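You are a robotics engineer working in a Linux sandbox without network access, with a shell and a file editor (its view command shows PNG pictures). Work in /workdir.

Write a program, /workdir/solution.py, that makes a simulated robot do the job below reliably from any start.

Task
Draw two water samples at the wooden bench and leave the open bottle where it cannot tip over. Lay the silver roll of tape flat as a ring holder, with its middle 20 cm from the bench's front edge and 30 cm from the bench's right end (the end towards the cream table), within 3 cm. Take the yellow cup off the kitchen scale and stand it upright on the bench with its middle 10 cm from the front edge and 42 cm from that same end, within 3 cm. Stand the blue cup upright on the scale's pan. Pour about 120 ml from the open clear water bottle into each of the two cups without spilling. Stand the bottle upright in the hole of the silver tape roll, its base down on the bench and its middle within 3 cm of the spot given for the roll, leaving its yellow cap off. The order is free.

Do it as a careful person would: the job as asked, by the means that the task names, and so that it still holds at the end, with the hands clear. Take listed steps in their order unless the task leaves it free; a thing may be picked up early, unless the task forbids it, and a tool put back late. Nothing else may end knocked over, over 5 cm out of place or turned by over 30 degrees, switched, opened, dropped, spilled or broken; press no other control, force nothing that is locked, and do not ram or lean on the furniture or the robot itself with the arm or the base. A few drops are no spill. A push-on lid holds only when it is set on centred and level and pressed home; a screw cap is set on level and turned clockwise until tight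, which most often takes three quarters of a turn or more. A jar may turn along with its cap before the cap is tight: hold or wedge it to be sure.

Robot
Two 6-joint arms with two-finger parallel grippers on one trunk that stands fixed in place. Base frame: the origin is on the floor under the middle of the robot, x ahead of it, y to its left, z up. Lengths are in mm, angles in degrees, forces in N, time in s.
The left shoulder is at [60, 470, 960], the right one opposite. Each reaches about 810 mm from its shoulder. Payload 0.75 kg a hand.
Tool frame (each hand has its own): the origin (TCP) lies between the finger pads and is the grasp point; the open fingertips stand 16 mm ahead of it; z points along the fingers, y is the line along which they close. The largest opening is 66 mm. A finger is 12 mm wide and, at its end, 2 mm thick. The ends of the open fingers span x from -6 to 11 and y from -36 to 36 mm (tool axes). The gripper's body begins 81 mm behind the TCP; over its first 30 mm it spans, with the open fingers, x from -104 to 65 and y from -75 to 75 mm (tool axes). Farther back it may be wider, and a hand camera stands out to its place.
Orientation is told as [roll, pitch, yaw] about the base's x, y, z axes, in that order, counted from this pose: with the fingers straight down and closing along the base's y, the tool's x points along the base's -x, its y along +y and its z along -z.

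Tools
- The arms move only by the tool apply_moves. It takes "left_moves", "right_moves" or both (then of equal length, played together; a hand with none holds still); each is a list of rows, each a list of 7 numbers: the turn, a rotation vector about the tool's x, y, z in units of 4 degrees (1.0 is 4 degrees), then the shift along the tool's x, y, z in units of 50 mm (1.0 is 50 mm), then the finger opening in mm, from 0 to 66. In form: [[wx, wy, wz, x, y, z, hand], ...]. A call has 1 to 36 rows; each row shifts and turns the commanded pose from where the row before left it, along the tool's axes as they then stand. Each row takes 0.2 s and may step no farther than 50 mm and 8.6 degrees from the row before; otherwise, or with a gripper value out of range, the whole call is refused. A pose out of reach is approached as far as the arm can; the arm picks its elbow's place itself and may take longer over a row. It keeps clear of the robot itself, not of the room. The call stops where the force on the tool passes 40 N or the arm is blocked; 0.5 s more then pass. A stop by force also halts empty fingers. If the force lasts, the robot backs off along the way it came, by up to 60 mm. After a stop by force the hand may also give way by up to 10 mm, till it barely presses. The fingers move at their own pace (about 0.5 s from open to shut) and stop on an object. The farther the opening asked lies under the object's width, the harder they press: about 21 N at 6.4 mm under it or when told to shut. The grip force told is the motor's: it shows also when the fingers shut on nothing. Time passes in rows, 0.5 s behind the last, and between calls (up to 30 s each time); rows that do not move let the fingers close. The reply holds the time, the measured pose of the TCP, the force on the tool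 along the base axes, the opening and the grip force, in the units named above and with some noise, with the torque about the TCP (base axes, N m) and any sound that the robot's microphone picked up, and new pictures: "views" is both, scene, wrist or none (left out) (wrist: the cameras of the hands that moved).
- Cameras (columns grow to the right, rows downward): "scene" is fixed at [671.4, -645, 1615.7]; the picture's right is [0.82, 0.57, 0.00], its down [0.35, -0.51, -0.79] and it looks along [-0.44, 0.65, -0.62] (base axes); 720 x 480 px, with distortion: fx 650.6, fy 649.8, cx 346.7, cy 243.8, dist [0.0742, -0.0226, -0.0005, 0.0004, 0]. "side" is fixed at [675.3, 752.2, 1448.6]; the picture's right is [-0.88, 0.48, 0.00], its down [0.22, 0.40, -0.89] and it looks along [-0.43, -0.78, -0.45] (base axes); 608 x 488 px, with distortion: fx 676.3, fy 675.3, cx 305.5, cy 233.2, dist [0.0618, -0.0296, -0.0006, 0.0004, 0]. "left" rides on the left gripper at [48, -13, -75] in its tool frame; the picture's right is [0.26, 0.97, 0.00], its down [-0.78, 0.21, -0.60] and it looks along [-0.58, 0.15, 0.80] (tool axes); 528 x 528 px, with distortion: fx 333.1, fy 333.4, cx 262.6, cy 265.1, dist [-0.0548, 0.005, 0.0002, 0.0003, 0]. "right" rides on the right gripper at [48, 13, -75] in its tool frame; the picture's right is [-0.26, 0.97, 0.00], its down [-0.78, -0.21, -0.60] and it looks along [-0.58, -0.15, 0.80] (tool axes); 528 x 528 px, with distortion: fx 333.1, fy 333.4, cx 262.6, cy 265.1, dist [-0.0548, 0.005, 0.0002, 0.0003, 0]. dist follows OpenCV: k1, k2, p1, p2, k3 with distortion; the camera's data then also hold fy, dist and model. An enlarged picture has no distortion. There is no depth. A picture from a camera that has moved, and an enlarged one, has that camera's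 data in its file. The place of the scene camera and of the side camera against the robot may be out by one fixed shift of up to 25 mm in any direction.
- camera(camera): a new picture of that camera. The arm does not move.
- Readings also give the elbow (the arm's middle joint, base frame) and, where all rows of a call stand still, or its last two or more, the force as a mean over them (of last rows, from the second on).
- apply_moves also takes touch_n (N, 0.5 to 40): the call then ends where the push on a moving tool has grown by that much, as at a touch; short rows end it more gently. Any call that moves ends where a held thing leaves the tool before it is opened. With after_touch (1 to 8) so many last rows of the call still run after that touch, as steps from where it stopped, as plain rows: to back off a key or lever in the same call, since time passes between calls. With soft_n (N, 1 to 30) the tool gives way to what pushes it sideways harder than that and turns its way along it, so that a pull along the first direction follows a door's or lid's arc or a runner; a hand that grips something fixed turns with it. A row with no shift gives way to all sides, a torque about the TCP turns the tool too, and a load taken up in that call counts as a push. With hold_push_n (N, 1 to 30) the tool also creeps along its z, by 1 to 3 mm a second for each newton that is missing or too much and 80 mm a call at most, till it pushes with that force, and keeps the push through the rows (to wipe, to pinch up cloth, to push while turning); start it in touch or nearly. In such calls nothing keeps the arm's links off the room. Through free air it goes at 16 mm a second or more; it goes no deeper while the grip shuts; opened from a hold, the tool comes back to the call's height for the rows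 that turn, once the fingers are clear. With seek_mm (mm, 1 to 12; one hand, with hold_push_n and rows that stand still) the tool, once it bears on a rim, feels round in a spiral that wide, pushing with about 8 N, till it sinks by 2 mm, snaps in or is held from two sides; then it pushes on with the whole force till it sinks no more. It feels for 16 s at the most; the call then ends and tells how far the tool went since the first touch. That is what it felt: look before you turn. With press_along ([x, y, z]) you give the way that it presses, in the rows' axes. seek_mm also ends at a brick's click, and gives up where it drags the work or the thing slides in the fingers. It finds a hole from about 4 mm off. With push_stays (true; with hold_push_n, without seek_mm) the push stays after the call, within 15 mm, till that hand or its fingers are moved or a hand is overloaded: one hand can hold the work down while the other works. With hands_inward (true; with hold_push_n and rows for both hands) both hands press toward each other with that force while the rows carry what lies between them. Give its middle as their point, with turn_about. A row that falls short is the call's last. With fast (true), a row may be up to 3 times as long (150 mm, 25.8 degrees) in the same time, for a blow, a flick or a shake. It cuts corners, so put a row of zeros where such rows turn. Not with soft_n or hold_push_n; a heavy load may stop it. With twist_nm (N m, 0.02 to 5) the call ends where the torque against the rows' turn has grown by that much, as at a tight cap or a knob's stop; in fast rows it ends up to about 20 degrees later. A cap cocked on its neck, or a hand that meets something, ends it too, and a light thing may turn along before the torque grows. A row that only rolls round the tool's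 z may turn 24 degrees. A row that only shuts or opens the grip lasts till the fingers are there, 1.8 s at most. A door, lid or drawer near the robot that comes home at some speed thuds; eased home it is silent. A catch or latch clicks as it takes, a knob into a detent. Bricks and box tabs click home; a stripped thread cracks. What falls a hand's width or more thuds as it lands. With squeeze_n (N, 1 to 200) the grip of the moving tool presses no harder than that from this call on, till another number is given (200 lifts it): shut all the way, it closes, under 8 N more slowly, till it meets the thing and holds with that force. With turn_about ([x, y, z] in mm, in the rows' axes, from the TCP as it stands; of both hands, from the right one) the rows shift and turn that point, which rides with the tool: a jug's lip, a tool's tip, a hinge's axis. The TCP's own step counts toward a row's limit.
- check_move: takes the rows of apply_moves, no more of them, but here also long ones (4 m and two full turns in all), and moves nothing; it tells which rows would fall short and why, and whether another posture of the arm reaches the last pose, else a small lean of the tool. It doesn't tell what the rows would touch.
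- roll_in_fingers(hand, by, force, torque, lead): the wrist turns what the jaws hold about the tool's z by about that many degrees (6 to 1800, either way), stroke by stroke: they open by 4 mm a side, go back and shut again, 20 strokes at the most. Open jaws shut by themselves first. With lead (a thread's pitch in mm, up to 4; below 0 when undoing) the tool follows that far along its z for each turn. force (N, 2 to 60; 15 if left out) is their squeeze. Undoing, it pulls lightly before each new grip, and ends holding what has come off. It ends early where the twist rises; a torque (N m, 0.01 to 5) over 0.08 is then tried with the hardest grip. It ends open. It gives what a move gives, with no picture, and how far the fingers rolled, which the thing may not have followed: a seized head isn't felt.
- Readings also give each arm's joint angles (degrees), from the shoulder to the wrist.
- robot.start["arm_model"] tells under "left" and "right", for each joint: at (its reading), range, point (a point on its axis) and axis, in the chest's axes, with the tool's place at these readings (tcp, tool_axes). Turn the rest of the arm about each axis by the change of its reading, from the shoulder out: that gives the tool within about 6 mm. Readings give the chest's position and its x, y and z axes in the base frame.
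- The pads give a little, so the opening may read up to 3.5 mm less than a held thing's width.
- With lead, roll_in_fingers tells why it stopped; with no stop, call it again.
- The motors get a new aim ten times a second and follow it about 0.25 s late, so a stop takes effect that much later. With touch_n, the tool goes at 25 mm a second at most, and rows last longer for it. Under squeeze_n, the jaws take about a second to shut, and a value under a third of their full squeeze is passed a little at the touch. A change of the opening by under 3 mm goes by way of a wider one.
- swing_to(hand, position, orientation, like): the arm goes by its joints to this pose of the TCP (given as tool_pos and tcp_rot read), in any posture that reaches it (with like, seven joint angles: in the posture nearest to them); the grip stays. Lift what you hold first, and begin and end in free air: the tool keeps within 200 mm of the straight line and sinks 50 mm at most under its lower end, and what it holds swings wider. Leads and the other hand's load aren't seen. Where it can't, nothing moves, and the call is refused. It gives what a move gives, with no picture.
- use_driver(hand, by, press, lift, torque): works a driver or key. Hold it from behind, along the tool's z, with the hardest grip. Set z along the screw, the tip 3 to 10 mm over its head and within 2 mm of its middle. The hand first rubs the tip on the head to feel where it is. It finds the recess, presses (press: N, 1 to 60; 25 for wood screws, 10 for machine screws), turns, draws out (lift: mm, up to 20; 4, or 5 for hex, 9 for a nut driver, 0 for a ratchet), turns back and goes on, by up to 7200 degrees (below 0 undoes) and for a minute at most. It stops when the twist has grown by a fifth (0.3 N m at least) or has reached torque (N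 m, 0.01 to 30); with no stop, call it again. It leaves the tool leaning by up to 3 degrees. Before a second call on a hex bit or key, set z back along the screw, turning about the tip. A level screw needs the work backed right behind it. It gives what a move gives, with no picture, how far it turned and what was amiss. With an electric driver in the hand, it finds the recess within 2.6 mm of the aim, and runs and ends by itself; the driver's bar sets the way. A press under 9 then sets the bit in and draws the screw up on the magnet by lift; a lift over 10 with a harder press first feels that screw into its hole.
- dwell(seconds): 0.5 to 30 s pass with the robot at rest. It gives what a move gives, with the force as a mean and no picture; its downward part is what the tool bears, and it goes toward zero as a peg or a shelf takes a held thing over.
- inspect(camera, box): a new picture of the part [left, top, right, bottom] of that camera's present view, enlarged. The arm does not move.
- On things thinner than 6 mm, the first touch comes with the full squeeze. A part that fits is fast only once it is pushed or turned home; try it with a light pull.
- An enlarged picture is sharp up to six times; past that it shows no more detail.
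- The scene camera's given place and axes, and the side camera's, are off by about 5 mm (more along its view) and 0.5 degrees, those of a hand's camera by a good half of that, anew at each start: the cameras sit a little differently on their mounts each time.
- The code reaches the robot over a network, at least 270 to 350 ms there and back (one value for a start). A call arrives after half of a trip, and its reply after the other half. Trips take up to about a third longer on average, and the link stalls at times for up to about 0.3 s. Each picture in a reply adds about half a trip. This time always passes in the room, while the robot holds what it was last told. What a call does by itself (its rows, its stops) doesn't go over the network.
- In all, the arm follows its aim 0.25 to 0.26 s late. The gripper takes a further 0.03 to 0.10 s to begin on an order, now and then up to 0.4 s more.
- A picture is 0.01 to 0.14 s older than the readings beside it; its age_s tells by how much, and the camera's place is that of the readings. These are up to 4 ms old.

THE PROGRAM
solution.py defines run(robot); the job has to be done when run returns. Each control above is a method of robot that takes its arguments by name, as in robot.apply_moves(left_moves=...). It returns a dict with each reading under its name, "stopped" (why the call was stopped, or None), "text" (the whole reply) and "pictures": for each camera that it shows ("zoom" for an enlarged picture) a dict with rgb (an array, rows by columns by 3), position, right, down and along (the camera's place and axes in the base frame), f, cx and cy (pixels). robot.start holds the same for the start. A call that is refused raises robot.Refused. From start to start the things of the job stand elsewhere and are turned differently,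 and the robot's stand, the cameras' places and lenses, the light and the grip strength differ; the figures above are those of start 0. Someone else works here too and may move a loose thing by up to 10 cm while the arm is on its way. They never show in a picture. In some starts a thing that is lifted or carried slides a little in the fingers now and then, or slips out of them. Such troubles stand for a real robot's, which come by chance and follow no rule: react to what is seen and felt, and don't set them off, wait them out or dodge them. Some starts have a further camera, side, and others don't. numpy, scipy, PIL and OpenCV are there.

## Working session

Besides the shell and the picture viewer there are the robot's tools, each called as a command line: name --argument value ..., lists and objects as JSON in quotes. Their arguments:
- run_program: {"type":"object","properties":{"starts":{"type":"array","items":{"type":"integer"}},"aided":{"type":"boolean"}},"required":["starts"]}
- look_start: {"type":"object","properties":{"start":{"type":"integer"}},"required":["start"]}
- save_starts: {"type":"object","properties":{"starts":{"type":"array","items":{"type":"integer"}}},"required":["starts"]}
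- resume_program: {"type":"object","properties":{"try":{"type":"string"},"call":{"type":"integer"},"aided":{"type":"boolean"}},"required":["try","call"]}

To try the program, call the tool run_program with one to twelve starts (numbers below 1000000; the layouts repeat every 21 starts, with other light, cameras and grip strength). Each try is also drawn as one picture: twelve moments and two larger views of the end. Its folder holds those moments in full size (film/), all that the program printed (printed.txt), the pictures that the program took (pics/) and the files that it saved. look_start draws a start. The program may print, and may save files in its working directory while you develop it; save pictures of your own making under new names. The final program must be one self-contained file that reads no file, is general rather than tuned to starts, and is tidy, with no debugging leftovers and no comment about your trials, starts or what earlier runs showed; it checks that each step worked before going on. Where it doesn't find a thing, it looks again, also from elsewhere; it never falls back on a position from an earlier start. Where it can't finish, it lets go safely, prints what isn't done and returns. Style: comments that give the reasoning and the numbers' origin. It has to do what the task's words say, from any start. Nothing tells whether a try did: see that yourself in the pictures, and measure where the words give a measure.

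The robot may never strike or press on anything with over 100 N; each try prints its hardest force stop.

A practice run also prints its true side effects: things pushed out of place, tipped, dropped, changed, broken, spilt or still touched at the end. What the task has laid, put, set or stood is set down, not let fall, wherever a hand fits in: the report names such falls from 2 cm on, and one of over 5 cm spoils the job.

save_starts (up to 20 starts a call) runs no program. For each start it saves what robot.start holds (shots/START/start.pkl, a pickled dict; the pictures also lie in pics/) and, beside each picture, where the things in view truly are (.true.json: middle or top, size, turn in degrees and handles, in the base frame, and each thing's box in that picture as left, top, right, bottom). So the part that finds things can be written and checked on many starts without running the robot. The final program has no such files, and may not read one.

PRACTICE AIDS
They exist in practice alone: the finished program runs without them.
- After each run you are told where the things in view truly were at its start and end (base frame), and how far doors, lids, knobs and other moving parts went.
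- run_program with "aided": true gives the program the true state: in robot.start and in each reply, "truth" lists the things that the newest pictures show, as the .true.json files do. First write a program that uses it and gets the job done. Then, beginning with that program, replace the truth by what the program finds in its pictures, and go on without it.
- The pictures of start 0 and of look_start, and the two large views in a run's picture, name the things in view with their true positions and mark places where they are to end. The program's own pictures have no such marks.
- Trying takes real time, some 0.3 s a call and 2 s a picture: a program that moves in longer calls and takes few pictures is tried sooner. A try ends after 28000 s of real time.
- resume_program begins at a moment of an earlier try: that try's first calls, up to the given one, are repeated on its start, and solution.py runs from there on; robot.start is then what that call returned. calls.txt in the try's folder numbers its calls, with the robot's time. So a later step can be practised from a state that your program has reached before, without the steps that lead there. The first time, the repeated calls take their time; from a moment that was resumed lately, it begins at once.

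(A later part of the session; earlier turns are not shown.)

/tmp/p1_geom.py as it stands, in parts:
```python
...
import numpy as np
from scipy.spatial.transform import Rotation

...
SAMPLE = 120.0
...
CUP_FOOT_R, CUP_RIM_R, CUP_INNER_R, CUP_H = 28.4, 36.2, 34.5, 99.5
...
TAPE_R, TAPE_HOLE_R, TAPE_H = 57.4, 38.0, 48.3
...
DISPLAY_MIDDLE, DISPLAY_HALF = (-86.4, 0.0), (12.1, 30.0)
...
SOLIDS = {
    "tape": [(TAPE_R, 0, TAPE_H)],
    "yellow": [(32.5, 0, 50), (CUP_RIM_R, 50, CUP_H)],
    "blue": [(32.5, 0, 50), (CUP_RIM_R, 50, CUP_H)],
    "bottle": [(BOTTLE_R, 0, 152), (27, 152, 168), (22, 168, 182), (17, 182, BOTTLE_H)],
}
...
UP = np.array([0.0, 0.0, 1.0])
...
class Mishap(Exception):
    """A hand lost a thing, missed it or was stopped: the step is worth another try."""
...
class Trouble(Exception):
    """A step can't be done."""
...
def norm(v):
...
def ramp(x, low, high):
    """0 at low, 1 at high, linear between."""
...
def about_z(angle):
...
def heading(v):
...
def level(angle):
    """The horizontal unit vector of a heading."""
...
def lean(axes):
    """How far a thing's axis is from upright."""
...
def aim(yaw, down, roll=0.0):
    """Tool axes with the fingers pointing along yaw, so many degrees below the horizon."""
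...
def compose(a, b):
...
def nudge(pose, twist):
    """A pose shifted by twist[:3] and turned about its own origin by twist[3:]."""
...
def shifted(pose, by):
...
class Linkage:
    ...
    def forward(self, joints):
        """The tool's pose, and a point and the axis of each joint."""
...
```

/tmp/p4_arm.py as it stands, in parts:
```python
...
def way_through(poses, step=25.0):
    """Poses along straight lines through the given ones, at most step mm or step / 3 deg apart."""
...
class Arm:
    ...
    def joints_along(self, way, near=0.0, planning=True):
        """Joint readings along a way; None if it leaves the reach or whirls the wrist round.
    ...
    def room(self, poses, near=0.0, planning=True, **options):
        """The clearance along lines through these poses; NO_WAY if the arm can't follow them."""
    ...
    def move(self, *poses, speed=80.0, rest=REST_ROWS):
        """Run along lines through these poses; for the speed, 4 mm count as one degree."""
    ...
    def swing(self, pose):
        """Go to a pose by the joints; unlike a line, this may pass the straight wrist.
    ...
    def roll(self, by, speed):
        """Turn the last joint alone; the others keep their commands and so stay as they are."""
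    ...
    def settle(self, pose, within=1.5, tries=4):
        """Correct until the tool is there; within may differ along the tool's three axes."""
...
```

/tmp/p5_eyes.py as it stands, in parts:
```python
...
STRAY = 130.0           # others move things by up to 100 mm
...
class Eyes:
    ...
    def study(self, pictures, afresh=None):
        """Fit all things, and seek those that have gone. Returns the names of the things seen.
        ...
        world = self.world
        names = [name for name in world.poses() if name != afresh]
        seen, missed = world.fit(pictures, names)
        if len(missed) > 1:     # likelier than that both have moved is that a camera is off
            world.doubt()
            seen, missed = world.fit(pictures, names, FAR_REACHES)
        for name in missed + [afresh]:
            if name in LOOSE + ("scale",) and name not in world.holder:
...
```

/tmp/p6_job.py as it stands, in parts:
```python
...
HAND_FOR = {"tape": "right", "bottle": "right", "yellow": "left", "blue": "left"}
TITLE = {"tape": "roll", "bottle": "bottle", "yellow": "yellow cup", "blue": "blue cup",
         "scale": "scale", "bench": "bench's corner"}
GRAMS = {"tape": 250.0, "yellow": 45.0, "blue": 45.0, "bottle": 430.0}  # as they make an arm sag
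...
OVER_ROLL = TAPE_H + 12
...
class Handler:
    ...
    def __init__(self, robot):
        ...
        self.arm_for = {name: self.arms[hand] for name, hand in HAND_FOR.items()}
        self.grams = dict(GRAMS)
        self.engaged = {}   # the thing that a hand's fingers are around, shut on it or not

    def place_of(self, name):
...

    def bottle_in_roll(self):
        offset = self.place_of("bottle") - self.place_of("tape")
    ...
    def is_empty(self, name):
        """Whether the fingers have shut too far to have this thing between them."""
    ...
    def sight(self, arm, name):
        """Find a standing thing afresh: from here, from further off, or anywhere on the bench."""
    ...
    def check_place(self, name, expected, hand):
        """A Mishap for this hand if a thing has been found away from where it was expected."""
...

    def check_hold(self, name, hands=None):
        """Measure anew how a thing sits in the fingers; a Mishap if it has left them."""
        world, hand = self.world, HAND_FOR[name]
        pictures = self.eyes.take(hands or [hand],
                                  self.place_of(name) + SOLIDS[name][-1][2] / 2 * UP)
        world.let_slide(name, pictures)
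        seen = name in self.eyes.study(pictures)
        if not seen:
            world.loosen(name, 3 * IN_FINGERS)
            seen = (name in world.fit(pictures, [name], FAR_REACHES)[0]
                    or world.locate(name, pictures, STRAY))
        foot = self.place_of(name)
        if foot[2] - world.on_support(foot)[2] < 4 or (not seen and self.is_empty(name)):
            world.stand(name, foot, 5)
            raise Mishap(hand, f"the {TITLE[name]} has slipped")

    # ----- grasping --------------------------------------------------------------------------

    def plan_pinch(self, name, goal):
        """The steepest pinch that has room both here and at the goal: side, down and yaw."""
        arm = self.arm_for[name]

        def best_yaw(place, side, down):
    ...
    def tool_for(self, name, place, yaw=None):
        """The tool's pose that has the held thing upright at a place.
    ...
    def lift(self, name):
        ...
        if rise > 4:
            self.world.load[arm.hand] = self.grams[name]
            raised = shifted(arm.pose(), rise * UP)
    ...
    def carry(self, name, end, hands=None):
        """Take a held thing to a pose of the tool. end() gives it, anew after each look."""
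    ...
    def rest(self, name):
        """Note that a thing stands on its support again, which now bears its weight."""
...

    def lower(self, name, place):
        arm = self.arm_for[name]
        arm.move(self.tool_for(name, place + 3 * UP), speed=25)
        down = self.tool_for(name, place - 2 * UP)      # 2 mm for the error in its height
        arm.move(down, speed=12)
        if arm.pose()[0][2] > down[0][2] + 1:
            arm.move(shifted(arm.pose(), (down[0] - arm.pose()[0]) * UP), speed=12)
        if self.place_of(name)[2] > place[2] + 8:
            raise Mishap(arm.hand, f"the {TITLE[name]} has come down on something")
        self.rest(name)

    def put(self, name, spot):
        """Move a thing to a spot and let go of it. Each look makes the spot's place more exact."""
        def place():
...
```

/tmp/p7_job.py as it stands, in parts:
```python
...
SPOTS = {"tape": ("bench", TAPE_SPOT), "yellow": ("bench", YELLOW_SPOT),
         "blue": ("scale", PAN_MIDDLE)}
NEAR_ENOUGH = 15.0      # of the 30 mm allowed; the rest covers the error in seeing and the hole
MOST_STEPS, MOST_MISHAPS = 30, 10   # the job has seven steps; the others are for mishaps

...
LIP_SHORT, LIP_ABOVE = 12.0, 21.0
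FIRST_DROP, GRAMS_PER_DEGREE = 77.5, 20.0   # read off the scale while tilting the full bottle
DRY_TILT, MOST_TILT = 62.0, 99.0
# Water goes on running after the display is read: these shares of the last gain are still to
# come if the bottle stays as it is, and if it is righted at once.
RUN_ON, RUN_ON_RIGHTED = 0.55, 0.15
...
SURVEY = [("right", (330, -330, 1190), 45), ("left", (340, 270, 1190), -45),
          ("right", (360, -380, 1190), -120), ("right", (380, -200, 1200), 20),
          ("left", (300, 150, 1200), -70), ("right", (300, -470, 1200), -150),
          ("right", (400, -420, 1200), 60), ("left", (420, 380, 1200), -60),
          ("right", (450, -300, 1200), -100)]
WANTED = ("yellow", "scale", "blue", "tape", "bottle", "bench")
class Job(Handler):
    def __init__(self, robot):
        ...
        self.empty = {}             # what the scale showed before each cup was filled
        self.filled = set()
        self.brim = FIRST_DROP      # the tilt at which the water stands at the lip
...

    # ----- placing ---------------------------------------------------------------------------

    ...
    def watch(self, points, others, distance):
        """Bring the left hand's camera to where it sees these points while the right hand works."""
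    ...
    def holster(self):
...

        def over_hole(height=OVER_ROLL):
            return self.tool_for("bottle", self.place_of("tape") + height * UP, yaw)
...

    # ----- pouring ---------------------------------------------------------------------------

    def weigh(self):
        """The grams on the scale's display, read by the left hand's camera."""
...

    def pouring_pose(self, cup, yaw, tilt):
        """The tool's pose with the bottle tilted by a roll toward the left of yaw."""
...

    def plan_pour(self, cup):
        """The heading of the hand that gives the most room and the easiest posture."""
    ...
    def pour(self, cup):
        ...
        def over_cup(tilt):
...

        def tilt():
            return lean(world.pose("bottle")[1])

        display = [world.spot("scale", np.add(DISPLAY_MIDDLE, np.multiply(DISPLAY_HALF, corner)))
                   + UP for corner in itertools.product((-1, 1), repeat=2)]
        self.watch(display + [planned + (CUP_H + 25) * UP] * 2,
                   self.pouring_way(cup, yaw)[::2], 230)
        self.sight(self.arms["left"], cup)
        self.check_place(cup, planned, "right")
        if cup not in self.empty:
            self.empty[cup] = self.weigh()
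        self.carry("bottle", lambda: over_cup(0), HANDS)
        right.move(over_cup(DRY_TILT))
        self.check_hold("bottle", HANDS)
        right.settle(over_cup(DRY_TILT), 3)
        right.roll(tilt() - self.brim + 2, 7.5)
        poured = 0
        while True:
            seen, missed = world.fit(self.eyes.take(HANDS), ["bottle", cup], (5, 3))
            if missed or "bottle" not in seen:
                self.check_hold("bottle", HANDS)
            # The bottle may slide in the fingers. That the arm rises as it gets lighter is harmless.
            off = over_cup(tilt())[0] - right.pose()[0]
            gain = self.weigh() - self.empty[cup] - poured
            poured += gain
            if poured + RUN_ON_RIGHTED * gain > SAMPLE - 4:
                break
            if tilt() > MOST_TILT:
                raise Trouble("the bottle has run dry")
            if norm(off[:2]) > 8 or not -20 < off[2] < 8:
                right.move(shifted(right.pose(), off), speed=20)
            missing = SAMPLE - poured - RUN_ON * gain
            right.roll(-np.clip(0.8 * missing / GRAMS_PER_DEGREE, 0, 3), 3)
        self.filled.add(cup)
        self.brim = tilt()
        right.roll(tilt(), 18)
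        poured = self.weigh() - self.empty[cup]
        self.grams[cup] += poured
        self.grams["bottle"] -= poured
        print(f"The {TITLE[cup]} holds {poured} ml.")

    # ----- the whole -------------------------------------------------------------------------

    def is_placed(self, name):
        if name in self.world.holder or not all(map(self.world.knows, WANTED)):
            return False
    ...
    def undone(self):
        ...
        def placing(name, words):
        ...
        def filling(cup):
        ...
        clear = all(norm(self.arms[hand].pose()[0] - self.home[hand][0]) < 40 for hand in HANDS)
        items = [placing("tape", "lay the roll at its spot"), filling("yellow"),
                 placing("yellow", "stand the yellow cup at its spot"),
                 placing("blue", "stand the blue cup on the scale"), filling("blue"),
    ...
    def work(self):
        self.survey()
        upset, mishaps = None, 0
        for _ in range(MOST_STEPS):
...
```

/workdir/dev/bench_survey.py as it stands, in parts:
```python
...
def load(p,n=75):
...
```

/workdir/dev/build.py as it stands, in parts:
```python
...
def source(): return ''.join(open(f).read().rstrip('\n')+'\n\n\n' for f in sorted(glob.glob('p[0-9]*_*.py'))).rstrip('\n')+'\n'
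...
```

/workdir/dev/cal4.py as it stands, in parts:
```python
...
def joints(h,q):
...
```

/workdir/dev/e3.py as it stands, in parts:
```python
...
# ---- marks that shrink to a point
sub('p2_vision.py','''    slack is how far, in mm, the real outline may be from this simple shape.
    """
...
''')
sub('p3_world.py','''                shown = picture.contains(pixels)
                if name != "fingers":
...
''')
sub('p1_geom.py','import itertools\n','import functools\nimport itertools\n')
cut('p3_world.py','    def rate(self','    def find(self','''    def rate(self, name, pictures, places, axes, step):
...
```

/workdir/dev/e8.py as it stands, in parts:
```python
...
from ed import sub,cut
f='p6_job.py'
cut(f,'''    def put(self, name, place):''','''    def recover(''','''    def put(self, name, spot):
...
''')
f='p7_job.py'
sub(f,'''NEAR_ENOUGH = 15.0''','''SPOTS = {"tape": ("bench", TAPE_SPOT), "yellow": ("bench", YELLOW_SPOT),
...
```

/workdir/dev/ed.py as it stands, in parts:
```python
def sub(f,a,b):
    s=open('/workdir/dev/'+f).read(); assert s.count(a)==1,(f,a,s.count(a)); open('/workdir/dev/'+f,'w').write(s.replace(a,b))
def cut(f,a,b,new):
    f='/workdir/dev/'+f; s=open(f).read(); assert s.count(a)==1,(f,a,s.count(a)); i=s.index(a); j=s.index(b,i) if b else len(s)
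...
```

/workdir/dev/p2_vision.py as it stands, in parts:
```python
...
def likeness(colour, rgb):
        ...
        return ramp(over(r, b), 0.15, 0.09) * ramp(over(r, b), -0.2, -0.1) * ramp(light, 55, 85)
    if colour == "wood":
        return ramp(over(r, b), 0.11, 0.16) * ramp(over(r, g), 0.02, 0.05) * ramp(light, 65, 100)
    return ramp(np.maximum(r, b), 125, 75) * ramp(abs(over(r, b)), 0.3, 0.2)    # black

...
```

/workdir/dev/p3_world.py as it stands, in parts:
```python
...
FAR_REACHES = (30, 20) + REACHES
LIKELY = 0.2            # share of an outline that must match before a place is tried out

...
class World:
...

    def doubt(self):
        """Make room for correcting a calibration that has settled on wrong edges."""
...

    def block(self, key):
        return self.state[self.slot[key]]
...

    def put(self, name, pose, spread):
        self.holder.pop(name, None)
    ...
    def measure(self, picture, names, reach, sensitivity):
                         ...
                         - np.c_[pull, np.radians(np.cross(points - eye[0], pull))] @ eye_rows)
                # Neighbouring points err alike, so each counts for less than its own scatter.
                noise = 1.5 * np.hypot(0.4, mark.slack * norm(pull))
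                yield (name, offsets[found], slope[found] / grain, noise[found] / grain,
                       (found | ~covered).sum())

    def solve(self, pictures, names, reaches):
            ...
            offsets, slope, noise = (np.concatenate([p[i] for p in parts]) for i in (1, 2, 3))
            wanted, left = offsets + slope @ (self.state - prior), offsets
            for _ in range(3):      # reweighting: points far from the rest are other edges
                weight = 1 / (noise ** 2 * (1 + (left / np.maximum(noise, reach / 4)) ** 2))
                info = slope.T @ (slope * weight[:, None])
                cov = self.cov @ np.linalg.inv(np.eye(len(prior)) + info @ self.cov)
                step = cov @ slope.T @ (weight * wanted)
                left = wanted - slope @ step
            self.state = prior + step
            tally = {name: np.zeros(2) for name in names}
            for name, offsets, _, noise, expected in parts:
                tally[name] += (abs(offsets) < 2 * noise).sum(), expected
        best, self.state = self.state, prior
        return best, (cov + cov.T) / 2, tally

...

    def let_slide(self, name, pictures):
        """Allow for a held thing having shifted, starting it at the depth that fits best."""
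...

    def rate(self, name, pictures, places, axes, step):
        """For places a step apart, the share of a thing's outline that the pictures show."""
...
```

```bash
cd /workdir/dev; cat > e9.py <<'EOF'
from ed import sub, cut
f='p3_world.py'
# --- doubt -> realign
cut(f,'    def doubt(self):','    def block(self, key):','')
# --- shared error
sub(f,'''                noise = 1.5 * np.hypot(0.4, mark.slack * norm(pull))
                yield (name, offsets[found], slope[found] / grain, noise[found] / grain,
                       (found | ~covered).sum())
''','''                noise = 1.5 * np.hypot(0.4, mark.slack * norm(pull)) / grain
                # Blur and glare also widen or shift a mark as a whole.
                shared = SHARED * noise[:, None] * np.c_[np.ones(len(normals)), normals]
                yield (name, offsets[found], slope[found] / grain, noise[found], shared[found],
                       (found | ~covered).sum())
''')
sub(f,'''                # Neighbouring points err alike, so each counts for less than its own scatter.
''','''                # Neighbouring points err alike, so each counts for less than its own scatter.
''')
sub(f,'''            wanted, left = offsets + slope @ (self.state - prior), offsets
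            for _ in range(3):      # reweighting: points far from the rest are other edges
                weight = 1 / (noise ** 2 * (1 + (left / np.maximum(noise, reach / 4)) ** 2))
                info = slope.T @ (slope * weight[:, None])
                cov = self.cov @ np.linalg.inv(np.eye(len(prior)) + info @ self.cov)
                step = cov @ slope.T @ (weight * wanted)
                left = wanted - slope @ step
            self.state = prior + step
            tally = {name: np.zeros(2) for name in names}
            for name, offsets, _, noise, expected in parts:
''','''            wanted, left = offsets + slope @ (self.state - prior), offsets
            slope = np.c_[slope, block_diag(*(part[4] for part in parts))]
            before = block_diag(self.cov, np.eye(3 * len(parts)))
            for _ in range(3):      # reweighting: points far from the rest are other edges
                weight = 1 / (noise ** 2 * (1 + (left / np.maximum(noise, reach / 4)) ** 2))
                info = slope.T @ (slope * weight[:, None])
                cov = before @ np.linalg.inv(np.eye(len(before)) + info @ before)
                step = cov @ slope.T @ (weight * wanted)
                left = wanted - slope @ step
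            self.state, cov = prior + step[:len(prior)], cov[:len(prior), :len(prior)]
            tally = {name: np.zeros(2) for name in names}
            for name, offsets, _, noise, _, expected in parts:
''')
sub(f,'''LIKELY = 0.2 ''','''SHARED = 0.35           # how much of a point's error all the points of its mark have in common
LIKELY = 0.2 ''')
cut(f,'    def let_slide(self, name, pictures):','    def rate(self','''    def realign(self, hand, pictures, names, witnesses):
        """Correct an arm's calibration that has settled on wrong edges.

        The sign of it is that these things fit badly now, and that enough of them fit well once
        the arm is given room. One thing alone may just as well have been moved.
        """
        fitting, expected = sum(self.solve(pictures, names, REACHES)[2].values(), np.zeros(2))
        if expected < 25 or fitting > 0.65 * expected:
            return
        before = self.cov.copy()
        self.loosen((hand, "offsets"), [1.5] * 6)
        for name in set(names) - set(self.holder):
            self.loosen(name, 4 * STANDING)
        state, _, tally = self.solve(pictures, names, FAR_REACHES)
        good = [count for count, of in tally.values() if count >= max(16, 0.6 * of)]
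        if len(good) >= witnesses and sum(good) > fitting + 0.2 * expected:
            self.state = state
        else:
            self.cov = before

    def let_slide(self, name, picture):
        """Fit a held thing anew in its own hand's picture, which the arm's errors don't affect.

        It may have slid along its axis, deeper between the pads, or pivoted about them. The fit
        starts from each of these; the further one is from the old seat, the better it must fit.
        """
        start, down = self.anchor[name], -self.local(name)[1][:, 2]
        moves = [np.r_[slide * down, 0, 0, 0] for slide in (0, -7, 7, 14, 21)]
        moves += [by * np.eye(6)[freedom] for freedom in (2, 4) for by in (-7, 7)]

        def fitting(move):
            self.anchor[name] = compose(nudge(ORIGIN, move), start)
            return (self.solve([picture], [name], (12, 6, 3, 3))[2][name][0]
                    - 2 * move.any() - norm(move) / 7)

        self.loosen(name, SLIDING)
        self.anchor[name] = compose(nudge(ORIGIN, max(moves, key=fitting)), start)
        return name in self.fit([picture], [name])[0]

''')
sub('p1_geom.py','from scipy.spatial.transform','from scipy.linalg import block_diag\nfrom scipy.spatial.transform')
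f='p5_eyes.py'
sub(f,'''        names = [name for name in world.poses() if name != afresh]
        seen, missed = world.fit(pictures, names)
        if len(missed) > 1:     # likelier than that both have moved is that a camera is off
            world.doubt()
            seen, missed = world.fit(pictures, names, FAR_REACHES)
''','''        standing = [name for name in world.poses() if name not in world.holder]
        for picture in pictures:
            if picture.camera in HANDS:
                world.realign(picture.camera, [picture], standing, witnesses=2)
        seen, missed = world.fit(pictures, [name for name in world.poses() if name != afresh])
''')
EOF
python3 e9.py; grep -n "search\|survey" -c ../runs/020_start5*/log.txt; grep -h "weigh\|lean[78]" ../runs/0{16,18,20}_start*/log.txt | head -0
python3 - <<'EOF'
import re,glob
for d in sorted(glob.glob('/workdir/runs/0[12][680]_start*')):
    t=open(d+'/log.txt').read()
    out=[]
    for part in t.split('>> pour')[1:]:
        part=part.split('>> holster')[0]
        l=None; row=[]
        for x in part.splitlines():
            m=re.search(r'lean([\d.]+)',x)
            if m: l=float(m.group(1))
            m=re.search(r'weigh -> (\d+)',x)
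            if m and l and l>65: row.append(f'{l:.1f}:{int(m.group(1))-45}')
        if row: out.append(' '.join(row[:3]))
    print(d[-11:],' | '.join(out))
EOF
```

```text
../runs/020_start53/log.txt:24
../runs/020_start54/log.txt:7
../runs/020_start55/log.txt:36
../runs/020_start56/log.txt:22
../runs/020_start57/log.txt:25
../runs/020_start58/log.txt:26
../runs/020_start59/log.txt:25
/010_start1 71.8:0 73.3:0 76.5:0
016_start11 75.2:0 78.4:9 81.4:48 | 82.4:0 85.0:16 88.3:67
016_start12 75.2:0 78.0:3 81.1:42 | 82.0:0 85.1:16 88.3:66
016_start13 75.5:0 78.5:11 81.3:47 | 81.8:0 84.8:13 87.4:53
016_start14 75.1:0 78.1:14 81.2:56 | 81.5:0 84.8:12 87.8:56
016_start15 76.3:0 79.0:19 82.4:68 | 82.3:0 85.6:17 89.0:70
016_start16 75.5:0 78.2:9 81.5:51 | 81.8:0 85.0:15 87.7:63
016_start17 75.9:0 78.8:17 82.1:64 | 81.3:0 84.3:7 87.6:52
016_start18 75.4:0 78.4:8 80.9:40 | 82.3:0 85.0:14 87.8:61
016_start31 75.8:0 78.5:9 81.3:47 | 82.4:0 85.7:16 88.3:61
018_start40 75.1:0 77.5:9 80.4:47 | 80.3:0 83.2:3 86.4:54
018_start41 75.2:0 78.5:11 81.2:49 | 81.0:0 83.9:1 86.9:43
018_start42 75.7:0 78.6:16 81.6:60 | 81.2:0 84.6:7 87.4:53
018_start43 75.5:0 78.2:11 81.8:62 | 81.9:0 85.0:16 87.5:58
018_start44 75.8:0 78.3:12 81.2:55 | 81.3:0 84.3:5 87.1:51
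018_start45 75.5:0 78.3:3 81.1:43 | 82.0:0 85.1:30 88.0:89
018_start46 75.8:0 78.9:30 82.3:84 | 81.2:0 83.9:1 87.3:55
018_start47 75.4:0 78.7:17 81.7:57 | 81.4:0 84.1:10 87.1:56
018_start48 75.3:0 78.4:17 81.5:62 | 82.0:0 85.0:13 88.1:65
018_start49 75.4:0 78.4:12 81.3:51 | 81.0:0 84.3:7 86.8:43
018_start50 75.4:0 78.0:9 81.4:57 | 81.9:0 85.0:18 88.1:72
018_start52 75.1:0 77.8:4 80.9:44 | 81.2:0 84.1:0 87.3:52
020_start53 75.4:0 78.4:15 81.6:59 | 81.8:0 84.7:16 88.0:68
020_start54 
020_start55 75.6:0 79.1:9 81.9:35
020_start56 75.3:0 78.9:22 81.7:68 | 81.3:0 84.4:10 87.1:56
020_start57 75.5:0 78.5:13 81.3:50 | 82.2:0 85.4:14 87.6:54
020_start58 75.3:0 78.4:13 81.3:49 | 81.5:0 84.4:3 87.3:50
020_start59 75.4:0 78.3:13 81.5:54 | 82.2:0 85.0:14 88.0:64
020_start60 75.5:0 78.4:11 81.3:52 | 82.1:0 84.8:11 88.1:62
020_start61 75.6:0 78.7:15 81.1:51 | 81.1:0 84.2:10 87.1:55
020_start62 75.2:0 78.2:8 81.2:53 | 81.5:0 84.6:13 87.9:65
020_start66 75.4:0 78.5:21 81.5:69
020_start73 75.2:0 77.7:8 81.1:50 | 81.4:0 84.0:3 87.1:54
```

```bash
cd /workdir/dev; cat > e10.py <<'EOF'
from ed import sub, cut
f='p3_world.py'
cut(f,'    def realign(self','    def let_slide(self','''    def realign(self, hand, pictures, names, witnesses):
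        """Correct an arm's calibration that has settled on wrong edges; False if all fits badly.

        The sign of it is that these things fit badly now, and that enough of them fit well once
        the arm is given room. A standing thing alone may just as well have been moved.
        """
        fitting, expected = sum(self.solve(pictures, names, REACHES)[2].values(), np.zeros(2))
        if expected < 25 or fitting > 0.65 * expected:
            return True
        before = self.cov.copy()
        self.loosen((hand, "offsets"), [1.5] * 6)
        for name in set(names) - set(self.holder):
            self.loosen(name, 4 * STANDING)
        state, cov, tally = self.solve(pictures, names, FAR_REACHES)
        good = [count for count, of in tally.values() if count >= max(16, 0.6 * of)]
        if len(good) >= witnesses and sum(good) > fitting + 0.2 * expected:
            self.state, self.cov = state, cov
            return True
        self.cov = before
        return fitting > 0.35 * expected

''')
f='p6_job.py'
cut(f,'    def check_hold(self','    # ----- grasping','''    def check_hold(self, name, hands=None):
        """Measure anew how a thing sits in the fingers; a Mishap if it has left them.

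        Returns whether it is sure: seen by its own hand, and where the other cameras see it.
        """
        world, hand = self.world, HAND_FOR[name]
        pictures = self.eyes.take(hands or [hand],
                                  self.place_of(name) + SOLIDS[name][-1][2] / 2 * UP)
        own, *others = sorted(pictures, key=lambda picture: picture.camera != hand)
        seated = world.let_slide(name, own)
        seen = name in self.eyes.study(pictures) or seated
        if not seen:
            world.loosen(name, 3 * IN_FINGERS)
            seen = (name in world.fit(pictures, [name], FAR_REACHES)[0]
                    or world.locate(name, pictures, STRAY))
        foot = self.place_of(name)
        if foot[2] - world.on_support(foot)[2] < 4 or (not seen and self.is_empty(name)):
            world.stand(name, foot, 5)
            raise Mishap(hand, f"the {TITLE[name]} has slipped")
        return world.realign(hand, others, [name], witnesses=1) if seated else seen

''')
cut(f,'    def lower(self','    def put(self','''    def lower(self, name, place):
        """Set a held thing down. Pressing on where it stops early would twist it in the fingers."""
        arm = self.arm_for[name]
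        arm.move(self.tool_for(name, place + 3 * UP), speed=25)
        if self.place_of(name)[2] > place[2] + 11:
            raise Mishap(arm.hand, f"the {TITLE[name]} has come down on something")
        down = self.tool_for(name, place - 2 * UP)      # 2 mm for the error in its height
        arm.move(down, speed=12)
        if arm.pose()[0][2] > down[0][2] + 1:
            arm.move(shifted(arm.pose(), (down[0] - arm.pose()[0]) * UP), speed=12)
        self.rest(name)

''')
f='p7_job.py'
sub(f,'MOST_STEPS, MOST_MISHAPS = 30, 10   # the job has seven steps; the others are for mishaps','MOST_STEPS, MOST_MISHAPS = 50, 12   # the job has ten steps; the others are for mishaps')
sub(f,'DRY_TILT, MOST_TILT = 62.0, 99.0\n','DRY_TILT = 62.0\n')
cut(f,'        self.filled = set()','    # ----- placing','''        self.poured = {"yellow": 0, "blue": 0}
        self.filled = set()
        self.surveys = 0
        self.lookouts = []          # further poses from which the left hand could watch
        self.rim_hits = 0

    def goal(self, name):
        return self.world.spot(*SPOTS[name])

    def knows_all(self):
        return all(map(self.world.knows, WANTED))

    def seek(self, pictures, names):
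        for name in names:
            if not self.world.knows(name) and (name != "scale" or self.world.knows("yellow")):
                self.world.locate(name, pictures)

    def first_look(self):
        """The fingers show how the hands' cameras are mounted; the fixed cameras show the rest."""
        for hand in HANDS:
            self.world.fit([self.eyes.first[hand]], ["fingers"])
        self.seek([self.eyes.first[camera] for camera in self.eyes.fixed], WANTED[:4])

    def survey(self):
        """Look from the next place for what is still unknown, learning that arm's errors."""
        if self.surveys == len(SURVEY):
            raise Trouble("could not find the " + ", the ".join(
                TITLE[name] for name in WANTED if not self.world.knows(name)))
        hand, place, yaw = SURVEY[self.surveys]
        self.surveys += 1
        self.arms[hand].swing((np.array(place, float), aim(yaw, 88)))
        pictures = self.eyes.take([hand])
        self.eyes.study(pictures)
        self.seek(pictures, WANTED if yaw < -90 else WANTED[:5])

''')
cut(f,'        def over_hole(height','    # ----- pouring','''        # The hole is 5.7 mm wider all round. After hitting the rim, it is felt for 5 mm to one
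        # side; steps of 137 degrees spread the tries evenly.
        aside = 5 * level(137 * self.rim_hits) * (self.rim_hits > 0)

        def over_hole(height=OVER_ROLL):
            return self.tool_for("bottle", self.place_of("tape") + aside + height * UP, yaw)

        rim = [hole + TAPE_H * UP + 50 * level(a) for a in range(0, 360, 45)]
        self.watch(rim + [hole + 130 * UP],
                   way_through([right.pose(), over_hole(), over_hole(0)], 60), 280)
        self.carry("bottle", over_hole, HANDS)
        if not self.is_placed("tape"):
            return
        right.settle(over_hole(), 1.2)
        inside = over_hole(TAPE_H - 18)
        right.move(inside, speed=20)
        if right.pose()[0][2] > inside[0][2] + 5:   # going freely, it ends within 3 mm
            self.rim_hits += 1
            raise Mishap("right", "the bottle has come down on the roll's rim")
        self.check_hold("bottle", HANDS)
        if not self.bottle_in_roll():
            raise Mishap("right", "the bottle has not gone into the hole")
        self.lower("bottle", self.place_of("tape") + aside)

''')
cut(f,'    def pouring_pose(self','    def plan_pour','''    def brim(self):
        """The tilt at which the water that is left stands at the lip."""
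        return FIRST_DROP + sum(self.poured.values()) / GRAMS_PER_DEGREE

    def pouring_pose(self, cup, yaw, tilt):
        """The tool's pose with the bottle tilted by a roll toward the left of yaw."""
        upright = aim(yaw, 4, -heading(-self.world.local("bottle")[1][:, 2]))
        last = upright @ about_z(-self.brim() - (SAMPLE - self.poured[cup]) / GRAMS_PER_DEGREE)
        lip = self.place_of(cup) + (CUP_H + LIP_ABOVE) * UP - LIP_SHORT * level(yaw + 90)
        return lip - self.lip((np.zeros(3), last)), upright @ about_z(-tilt)

    def pouring_way(self, cup, yaw):
        return [self.pouring_pose(cup, yaw, tilt) for tilt in np.linspace(0, self.brim() + 8, 9)]

''')
cut(f,'        def tilt():','    # ----- the whole','''        def tilt():
            return lean(world.pose("bottle")[1])

        def check_aim():
            if not self.check_hold("bottle", HANDS):
                raise Mishap("right", "it is not clear where the bottle's mouth is")

        def gain():
            before, self.poured[cup] = self.poured[cup], self.weigh() - self.empty[cup]
            return self.poured[cup] - before

        display = [world.spot("scale", np.add(DISPLAY_MIDDLE, np.multiply(DISPLAY_HALF, corner)))
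                   + UP for corner in itertools.product((-1, 1), repeat=2)]
        self.watch(display + [planned + (CUP_H + 25) * UP] * 2,
                   self.pouring_way(cup, yaw)[::2], 230)
        self.sight(self.arms["left"], cup)
        self.check_place(cup, planned, "right")
        if cup not in self.empty:
            self.empty[cup] = self.weigh()
        self.carry("bottle", lambda: over_cup(0), HANDS)
        right.move(over_cup(DRY_TILT))
        check_aim()
        right.settle(over_cup(DRY_TILT), 3)
        right.roll(tilt() - self.brim() + 2, 7.5)
        while True:
            seen, missed = world.fit(self.eyes.take(HANDS), ["bottle", cup], (5, 3))
            if missed or "bottle" not in seen:
                check_aim()
            # The bottle may slide in the fingers; that the arm rises as it empties is harmless.
            off = over_cup(tilt())[0] - right.pose()[0]
            gained = gain()
            missing = SAMPLE - self.poured[cup]
            if missing - RUN_ON_RIGHTED * gained < 4:
                break
            if tilt() > self.brim() + 8:
                raise Trouble("no water arrives on the scale")
            if norm(off[:2]) > 8 or not -20 < off[2] < 8:
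                right.move(shifted(right.pose(), off), speed=20)
            right.roll(-np.clip(0.8 * (missing - RUN_ON * gained) / GRAMS_PER_DEGREE, 0, 3), 3)
        right.roll(tilt(), 18)
        gain()
        print(f"The {TITLE[cup]} holds {self.poured[cup]} ml.")
        if self.poured[cup] > 0.9 * SAMPLE:
            self.filled.add(cup)

''')
sub(f,'if name in self.world.holder or not all(map(self.world.knows, WANTED)):','if name in self.world.holder or not self.knows_all():')
sub(f,'''        items = [placing("tape", "lay the roll at its spot"), filling("yellow"),
''','''        items = [(self.surveys >= 3 and self.knows_all(), "find the things", self.survey),
                 placing("tape", "lay the roll at its spot"), filling("yellow"),
''')
sub(f,'''        self.survey()
        upset''','''        self.first_look()
        upset''')
sub(f,'''        self.poured = {"yellow": 0, "blue": 0}
''','')
f='p6_job.py'
sub(f,'''        self.grams = dict(GRAMS)
''','''        self.poured = {"yellow": 0, "blue": 0}
''')
sub(f,'''    def bottle_in_roll(self):''','''    def grams(self, name):
        water = -sum(self.poured.values()) if name == "bottle" else self.poured.get(name, 0)
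        return GRAMS[name] + water

    def bottle_in_roll(self):''')
sub(f,'self.grams[name]','self.grams(name)')
EOF
python3 e10.py; grep -n "grams\b\|\.brim\|\.filled\|survey" mock.py | head -20; python3 mont.py 3 500 ../runs/020_start54/ov/007_right.jpg ../runs/020_start53/ov/007_right.jpg ../runs/020_start55/ov/007_right.jpg; cat ../runs/020_start54/log.txt | cut -c1-200
```

```text
36:def survey(j):
40:Job.survey=survey
  0     0s >> survey
  0     0s   fit [left] seen fingers  
  0     0s   fit [right] seen fingers  
  0     0s   search yellow 0.64 [451. 105. 918.]
  0     0s   fit [scene] seen yellow yellow=[454.3 111.6 918. ] 
  0     0s   search scale 0.54 [455.3 112.6 900. ]
  0     0s   fit [scene] seen scale scale=[455.9 113.9 900. ] 
  0     0s   search blue 0.48 [292.  84. 900.]
  0     0s   fit [scene] seen blue blue=[296.1  85.1 900. ] 
  0     0s   search tape 0.70 [ 382. -180.  900.]
  0     0s   fit [scene] seen tape tape=[ 381.9 -182.9  900. ] 
  1    10s   swing right [ 330. -330. 1190.]y45d88 err[ 1.   2.  -3.3] 0.6deg q[ 27  -7  72   0 113 -18] F19
  2    10s   fit [right] seen tape  
  2    10s   search bottle 0.41 [505. -12. 900.]
  2    10s   fit [right] seen bottle bottle=[506.6  -5.6 900. ] 
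  3    18s   swing left [ 340.  270. 1190.]y-45d88 err[ 1.2 -1.5 -3.9] 0.5deg q[ 36   1  62   0 114 -10] F20
  4    18s   fit [left] seen yellow,blue,bottle,scale  
  6    30s   swing right [ 360. -380. 1190.]y-120d88 err[ 2.  -1.5 -1.6] 0.5deg q[ 17  -1  66   2 118 136] F17
  7    30s   fit [right] seen   
  7    30s   search bench 0.14 [ 238. -460.  900.]
  8    37s MISHAP right the right arm fell short
  8    37s >> give_up
  8    37s >> release left
  9    41s   move left [ 300.  470. 1158.]y180d90 err[ 0.4  0.6 -3.2] 0.8deg q[ -1 -21  93  -2 107  -1] F13
  9    41s >> release right
 10    46s   move right [ 300. -470. 1159.]y162d90 err[-1.4  1.9  1. ] 0.6deg q[  0 -18  90   4 110   0] F17
 10    46s END cpu 13 tape[ 374.9 -184.9  900. ] yellow[447.3 112.3 918. ] blue[288.6  82.7 900. ] bottle[511.7 -27.2 900. ] scale[449.7 111.6 900. ]
 10    46s left mount [-0.1 -2.3  1.3  0.1  0.2  0.1] off [ 0.3  1.5 -2.5  1.5  1.6  0.3] give [ 0. -0. -0. -0. -0. -0.] base [ 0.4 -0.4  0.7  0.   0.  -0. ]
 10    46s right mount [ 2.7  1.6 -2.  -0.1  0.2  0.1] off [ 0.4 -1.3  0.3 -3.5 -1.3  0.9] give [ 0. -0. -0. -0. -0. -0.] base [-0.2  0.4 -0.3 -0.  -0.   0. ]
```

View /workdir/dev/m.png

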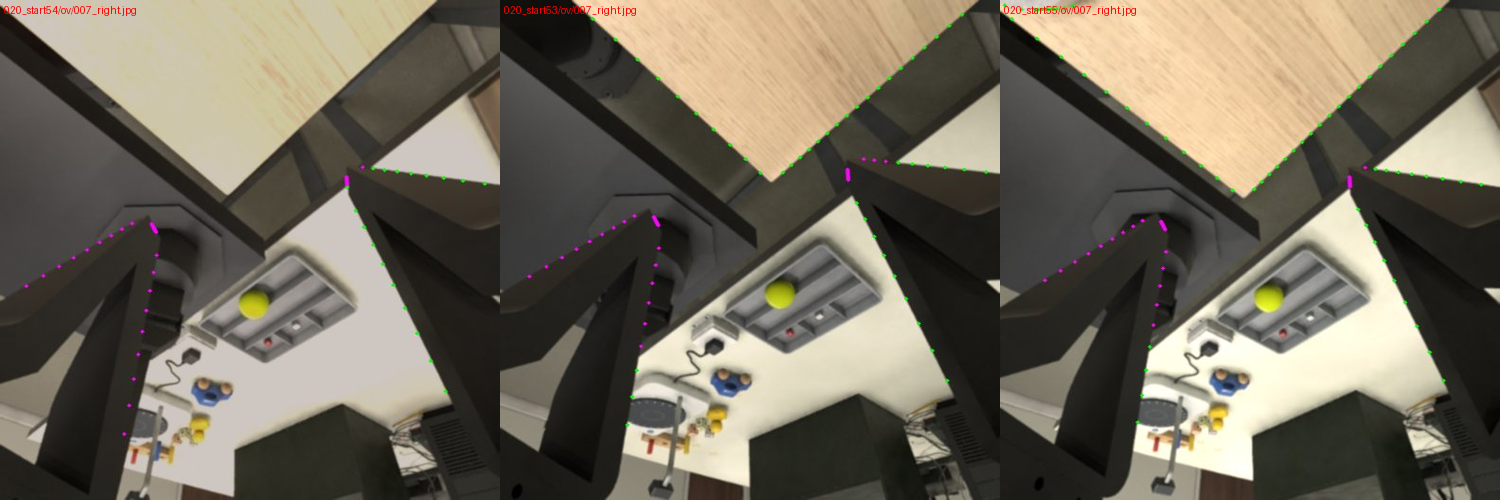

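```bash
cd /workdir/dev; python3 - <<'EOF'
import pickle,cv2,numpy as np,glob
for d in sorted(glob.glob('/workdir/runs/0[12][680]_start*')):
    fs=sorted(glob.glob(d+'/ov/00[5-8]_right.jpg'))
    if not fs: continue
    im=cv2.imread(fs[0])[...,::-1].astype(float)
    w=np.median(im[20:60,220:300].reshape(-1,3),0); c=np.median(im[370:400,300:380].reshape(-1,3),0)
    ov=lambda p,q:(p-q)/(p+q+12)
    print(d[-11:],w,'%.2f %.2f'%(ov(w[0],w[2]),ov(w[0],w[1])),c,'%.2f %.2f'%(ov(c[0],c[2]),ov(c[0],c[1])))
EOF
sed -n 1,80p mock.py
```

```text
016_start11 [220. 188. 149.] 0.19 0.08 [250. 243. 217.] 0.07 0.01
016_start12 [231. 196. 154.] 0.19 0.08 [255. 254. 231.] 0.05 0.00
016_start13 [220. 187. 148.] 0.19 0.08 [235. 229. 203.] 0.07 0.01
016_start14 [249. 213. 168.] 0.19 0.08 [255. 250. 228.] 0.05 0.01
016_start15 [214. 182. 144.] 0.19 0.08 [237. 231. 205.] 0.07 0.01
016_start16 [228. 193. 153.] 0.19 0.08 [236. 230. 204.] 0.07 0.01
016_start17 [221. 188. 148.] 0.19 0.08 [226. 219. 195.] 0.07 0.02
016_start18 [203. 172. 135.] 0.19 0.08 [229. 223. 198.] 0.07 0.01
016_start31 [229. 194. 154.] 0.19 0.08 [240. 233. 207.] 0.07 0.01
018_start40 [193.  163.  128.5] 0.19 0.08 [211. 207. 182.] 0.07 0.01
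018_start41 [196. 167. 131.] 0.19 0.08 [230. 224. 200.] 0.07 0.01
018_start42 [223. 190. 149.] 0.19 0.08 [244. 238. 212.] 0.07 0.01
018_start43 [198. 168. 133.] 0.19 0.08 [218. 213. 188.] 0.07 0.01
018_start44 [222. 191. 150.] 0.19 0.07 [254. 250. 228.] 0.05 0.01
018_start45 [220. 186. 147.] 0.19 0.08 [230. 225. 201.] 0.07 0.01
018_start46 [216. 184. 146.] 0.19 0.08 [248. 242. 216.] 0.07 0.01
018_start47 [199. 169. 133.] 0.19 0.08 [221. 215. 191.] 0.07 0.01
018_start48 [222. 190. 151.] 0.18 0.08 [231. 225. 200.] 0.07 0.01
018_start49 [234. 206. 163.] 0.17 0.06 [234. 226. 221.] 0.03 0.02
018_start50 [213. 180. 143.] 0.19 0.08 [232. 226. 202.] 0.07 0.01
018_start52 [234. 199. 158.] 0.19 0.08 [245. 238. 212.] 0.07 0.01
020_start53 [226. 193. 152.] 0.19 0.08 [227. 221. 195.] 0.07 0.01
020_start54 [206. 198. 160.] 0.12 0.02 [206. 199. 193.] 0.03 0.02
020_start55 [234. 199. 157.] 0.19 0.08 [255. 250. 221.] 0.07 0.01
020_start56 [220. 188. 147.] 0.19 0.08 [245. 237. 216.] 0.06 0.02
020_start57 [235. 200. 158.] 0.19 0.08 [228. 221. 195.] 0.08 0.02
020_start58 [233. 198. 156.] 0.19 0.08 [238. 231. 204.] 0.07 0.01
020_start59 [195. 166. 132.] 0.19 0.08 [228. 222. 197.] 0.07 0.01
020_start60 [224. 190. 150.] 0.19 0.08 [249. 242. 216.] 0.07 0.01
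020_start61 [188. 159. 125.] 0.19 0.08 [215. 209. 185.] 0.07 0.01
020_start62 [239. 204. 161.] 0.19 0.08 [255. 253. 223.] 0.07 0.00
020_start66 [229. 197. 154.] 0.19 0.07 [246. 238. 215.] 0.07 0.02
020_start73 [218. 185. 144.] 0.20 0.08 [209. 203. 179.] 0.07 0.01
#!/usr/bin/env python3
import warnings; warnings.simplefilter("ignore")
"""mock.py FIRST LAST [SEED]: the job's planning on a perfect kinematic robot; SEED moves a thing by up to 100 mm first"""
import sys,pickle,json,time,build,traceback
exec(build.source()); exec('def truth'+open('t_init.py').read().split('def truth')[1].split("if __name__")[0])
np.set_printoptions(precision=0,suppress=True,linewidth=200)
SAG[:]=0;FRICTION[:]=0;DRAG[:]=0
class Bot:
    class Refused(Exception): pass
    def __init__(s,st):
        s.start=st; s.lk={h:Linkage(st,h) for h in HANDS}; s.p={h:read_pose(st,h) for h in HANDS}; s.q={h:np.array(st[h+'_joint angles'])[Linkage.JOINTS] for h in HANDS}; s.o={h:66 for h in HANDS}; s.t=0; s.n=0; s.worst={}
    def reply(s):
        r={'stopped':None,'text':'','time_s':s.t}; s.n+=1
        for h in HANDS:
            r[h+'_joint angles']=np.insert(s.q[h],2,0); r[h+'_tool_pos']=s.p[h][0]; r[h+'_opening']=s.o[h]
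            r[h+'_tcp_rot']=Rotation.from_matrix(s.p[h][1]@FINGERS_DOWN).as_euler('xyz',degrees=True)
        return r
    def apply_moves(s,**k):
        (h,rows),=[(n[:-6],v) for n,v in k.items() if n.endswith('_moves')]; assert 1<=len(rows)<=36; way=[]
        for row in rows:
            assert norm(np.array(row[:3]))*4<=8.6 and norm(np.array(row[3:6]))<=1
            p,R=s.p[h]; s.p[h]=p+R@np.array(row[3:6])*50,R@turn(np.array(row[:3])*4); s.q[h]=s.lk[h].inverse(s.p[h],s.q[h][3]); s.t+=.2; way.append(s.p[h])
            s.o[h]=max(row[6],{'bottle':59.5,'tape':19}.get(J.engaged.get(h),3))
        eng=J.engaged.get(h); c=J.arms[h].clearance(way[::2]+way[-1:],touching=[eng]+(['tape'] if eng=='bottle' and norm((J.place_of('bottle')-J.place_of('tape'))[:2])<5 else []),opening=s.o[h])
        if eng in J.world.holder and min(w[0][2] for w in way)-J.arms[h].pose()[0][2]+J.place_of(eng)[2]-J.world.on_support(J.place_of(eng))[2]<12: c=99
        if c<5: s.worst[STEP]=min(s.worst.get(STEP,99),round(c))
        return s.reply()
    def swing_to(s,hand,position,orientation,like):
        s.p[hand]=np.array(position),Rotation.from_euler('xyz',orientation,degrees=True).as_matrix()@FINGERS_DOWN; s.q[hand]=s.lk[hand].inverse(s.p[hand],like[4]); s.t+=4; OUT.append('S'+hand[0]); return s.reply()
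    def dwell(s,seconds): s.t+=seconds; return s.reply()
Eyes.take=lambda s,*a,**k:[]
Eyes.study=lambda s,*a,**k:list(s.world.poses())
World.fit=lambda s,*a,**k:(list(s.poses()),[])
World.let_slide=lambda *a:None
World.picture=lambda s,c,d:None
def survey(j):
    for n in WANTED: j.world.put(n,(T[n].astype(float),np.eye(3)),np.zeros(6))
    for h,p,y in SURVEY[:3]: j.arms[h].swing((np.array(p,float),aim(y,88)))
    OUT.clear()
Job.survey=survey
def weigh(j):
    j.most=max(getattr(j,'most',77.5),lean(j.world.pose('bottle')[1])); return int(45+20*(j.most-77.5))
Job.weigh=weigh
def tag(cls,name,after=None):
    f=getattr(cls,name)
    def g(s,*a,**k):
        global STEP
        if not after: STEP=name+(':'+a[0] if a else ''); OUT.append('|'+(a[0] if name=='put' else name))
        r=f(s,*a,**k)
        if after: after(s,r,*a)
        return r
    setattr(cls,name,g)
for n in('put','pour','holster','withdraw'): tag(Job,n)
tag(Job,'plan_pinch',lambda j,r,n,g:OUT.append(f'{r[0]},{r[1]},{r[2]:.0f}'))
tag(Job,'carry',lambda j,r,n,*a:OUT.append('y{:.0f}e{:.0f}w{:.0f}'.format(heading(j.arm_for[n].pose()[1][:,1])-90,*j.world.joints[HAND_FOR[n]][[2,4]])))
tag(Arm,'swing',lambda a,r,p:OUT.append('S'+a.hand[0]))
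tag(Job,'watch',lambda j,r,*a:OUT.append(f'W{len(j.lookouts)}'))
_print=print; print=lambda *a:OUT.append(a[0]) if 'holds' not in a[0] and 'Done' not in a[0] else None
for s in range(int(sys.argv[1]),int(sys.argv[2])):
    st=pickle.load(open(f'/workdir/shots/{s%21}/start.pkl','rb')); T=truth(s); OUT=[]; STEP=''; t0=time.time(); moved=''
    if len(sys.argv)>3:
        rng=np.random.default_rng(int(sys.argv[3])*1000+s)
        while True:
            n=rng.choice(['tape','bottle','blue']); p=T[n]+rng.uniform(50,100)*level(rng.uniform(0,360))
            if all(norm((p-T[o])[:2])>widest(n)+widest(o)+8 for o in LOOSE if o!=n) and p[0]>T['bench'][0]+widest(n) and (abs(p-T['scale'])[:2]>np.add(SCALE_HALF,widest(n))).any(): break
        T[n]=p; moved=f'{n}{(p-T["bench"])[:2]}'
    bot=Bot(st); J=Job(bot)
    try: J.work()
    except Trouble as e: OUT.append('TROUBLE '+str(e)+' '+'>'.join(f.name for f in traceback.extract_tb(e.__traceback__) if f.name!='g')+str(J.world.joints))
    except Exception: OUT.append(traceback.format_exc()[-500:])
    _print(s,T['bench'][:2],moved,' '.join(OUT),bot.worst,f'{bot.t:.0f}s {bot.n}c cpu{time.time()-t0:.0f}',flush=True)
```

```bash
cd /workdir/dev; python3 - <<'EOF'
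from ed import sub, cut
sub('p2_vision.py','''    if colour == "wood":
        return ramp(over(r, b), 0.11, 0.16) * ramp(over(r, g), 0.02, 0.05) * ramp(light, 65, 100)
''','''    if colour == "wood":                # glare can bleach it, but what lies around it is dark
        return ramp(over(r, b), -0.10, 0.12) * ramp(light, 75, 115)
''')
cut('mock.py','def survey(j):','def weigh','''def first_look(j):
    for n in WANTED: j.world.put(n,(T[n].astype(float),np.eye(3)),np.zeros(6))
Job.first_look=first_look
World.realign=lambda *a,**k:True
''')
sub('mock.py','World.let_slide=lambda *a:None','World.let_slide=lambda *a:True')
sub('mock.py','Eyes.take=lambda s,*a,**k:[]','import types\nEyes.take=lambda s,c,*a,**k:[types.SimpleNamespace(camera=x) for x in c]')
EOF
cat > /tmp/sv.py <<'EOF'
import sys,pickle; sys.path.insert(0,'/workdir/dev'); import build
exec(build.source()); np.set_printoptions(precision=0,suppress=True,linewidth=200)
J=Job(type('B',(),dict(start=pickle.load(open('/workdir/shots/0/start.pkl','rb'))))); w=J.world
last={h:w.joints[h] for h in HANDS}
for h,p,y in eval(sys.argv[1]) if len(sys.argv)>1 else SURVEY:
    a=J.arms[h]; pose=(np.array(p,float),aim(y,88)); q=w.joints_for(h,pose,0)
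    path=np.linspace(last[h],q,16); low=min((lambda m,r:(m[:,2]-r)[:-10].min())(*w.balls(h,a.linkage.forward(x)[0])) for x in path)
    w.joints[h]=q; w.read[h]=pose; last[h]=q
    m,r=w.balls('left'); m2,r2=w.balls('right'); gap=(norm(m[:,None]-m2)-r[:,None]-r2).min()
    print(h,p,y,q,'OK' if a.joints_along([pose]) else 'BAD','low %.0f gap %.0f'%(low,gap))
print(J.arms['right'].linkage.limits.T)
EOF
python3 /tmp/sv.py
```

```text
right (330, -330, 1190) 45 [ 27.  -7.  72.   1. 113. -18.] OK low 1140 gap 644
left (340, 270, 1190) -45 [ 35.   1.  63.   0. 114. -10.] OK low 1140 gap 435
right (360, -380, 1190) -120 [ 18.  -2.  67.  -2. 117. 137.] OK low 1172 gap 510
right (380, -200, 1200) 20 [ 41.  26.  23.  -1. 129.  20.] BAD low 1172 gap 314
left (300, 150, 1200) -70 [ 53.  17.  38.   1. 123. -17.] BAD low 1172 gap 178
right (300, -470, 1200) -150 [  1. -15.  79.  -1. 118. 150.] BAD low 1182 gap 449
right (400, -420, 1200) 60 [  7.   3.  58.   2. 117. -52.] OK low 1182 gap 390
left (420, 380, 1200) -60 [ 13.  10.  50.   2. 119. -46.] BAD low 1182 gap 612Traceback (most recent call last):
  File "/tmp/sv.py", line 7, in <module>
    path=np.linspace(last[h],q,16); low=min((lambda m,r:(m[:,2]-r)[:-10].min())(*w.balls(h,a.linkage.forward(x)[0])) for x in path)
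    delta = np.subtract(stop, start, dtype=type(dt))
TypeError: unsupported operand type(s) for -: 'NoneType' and 'float'
```

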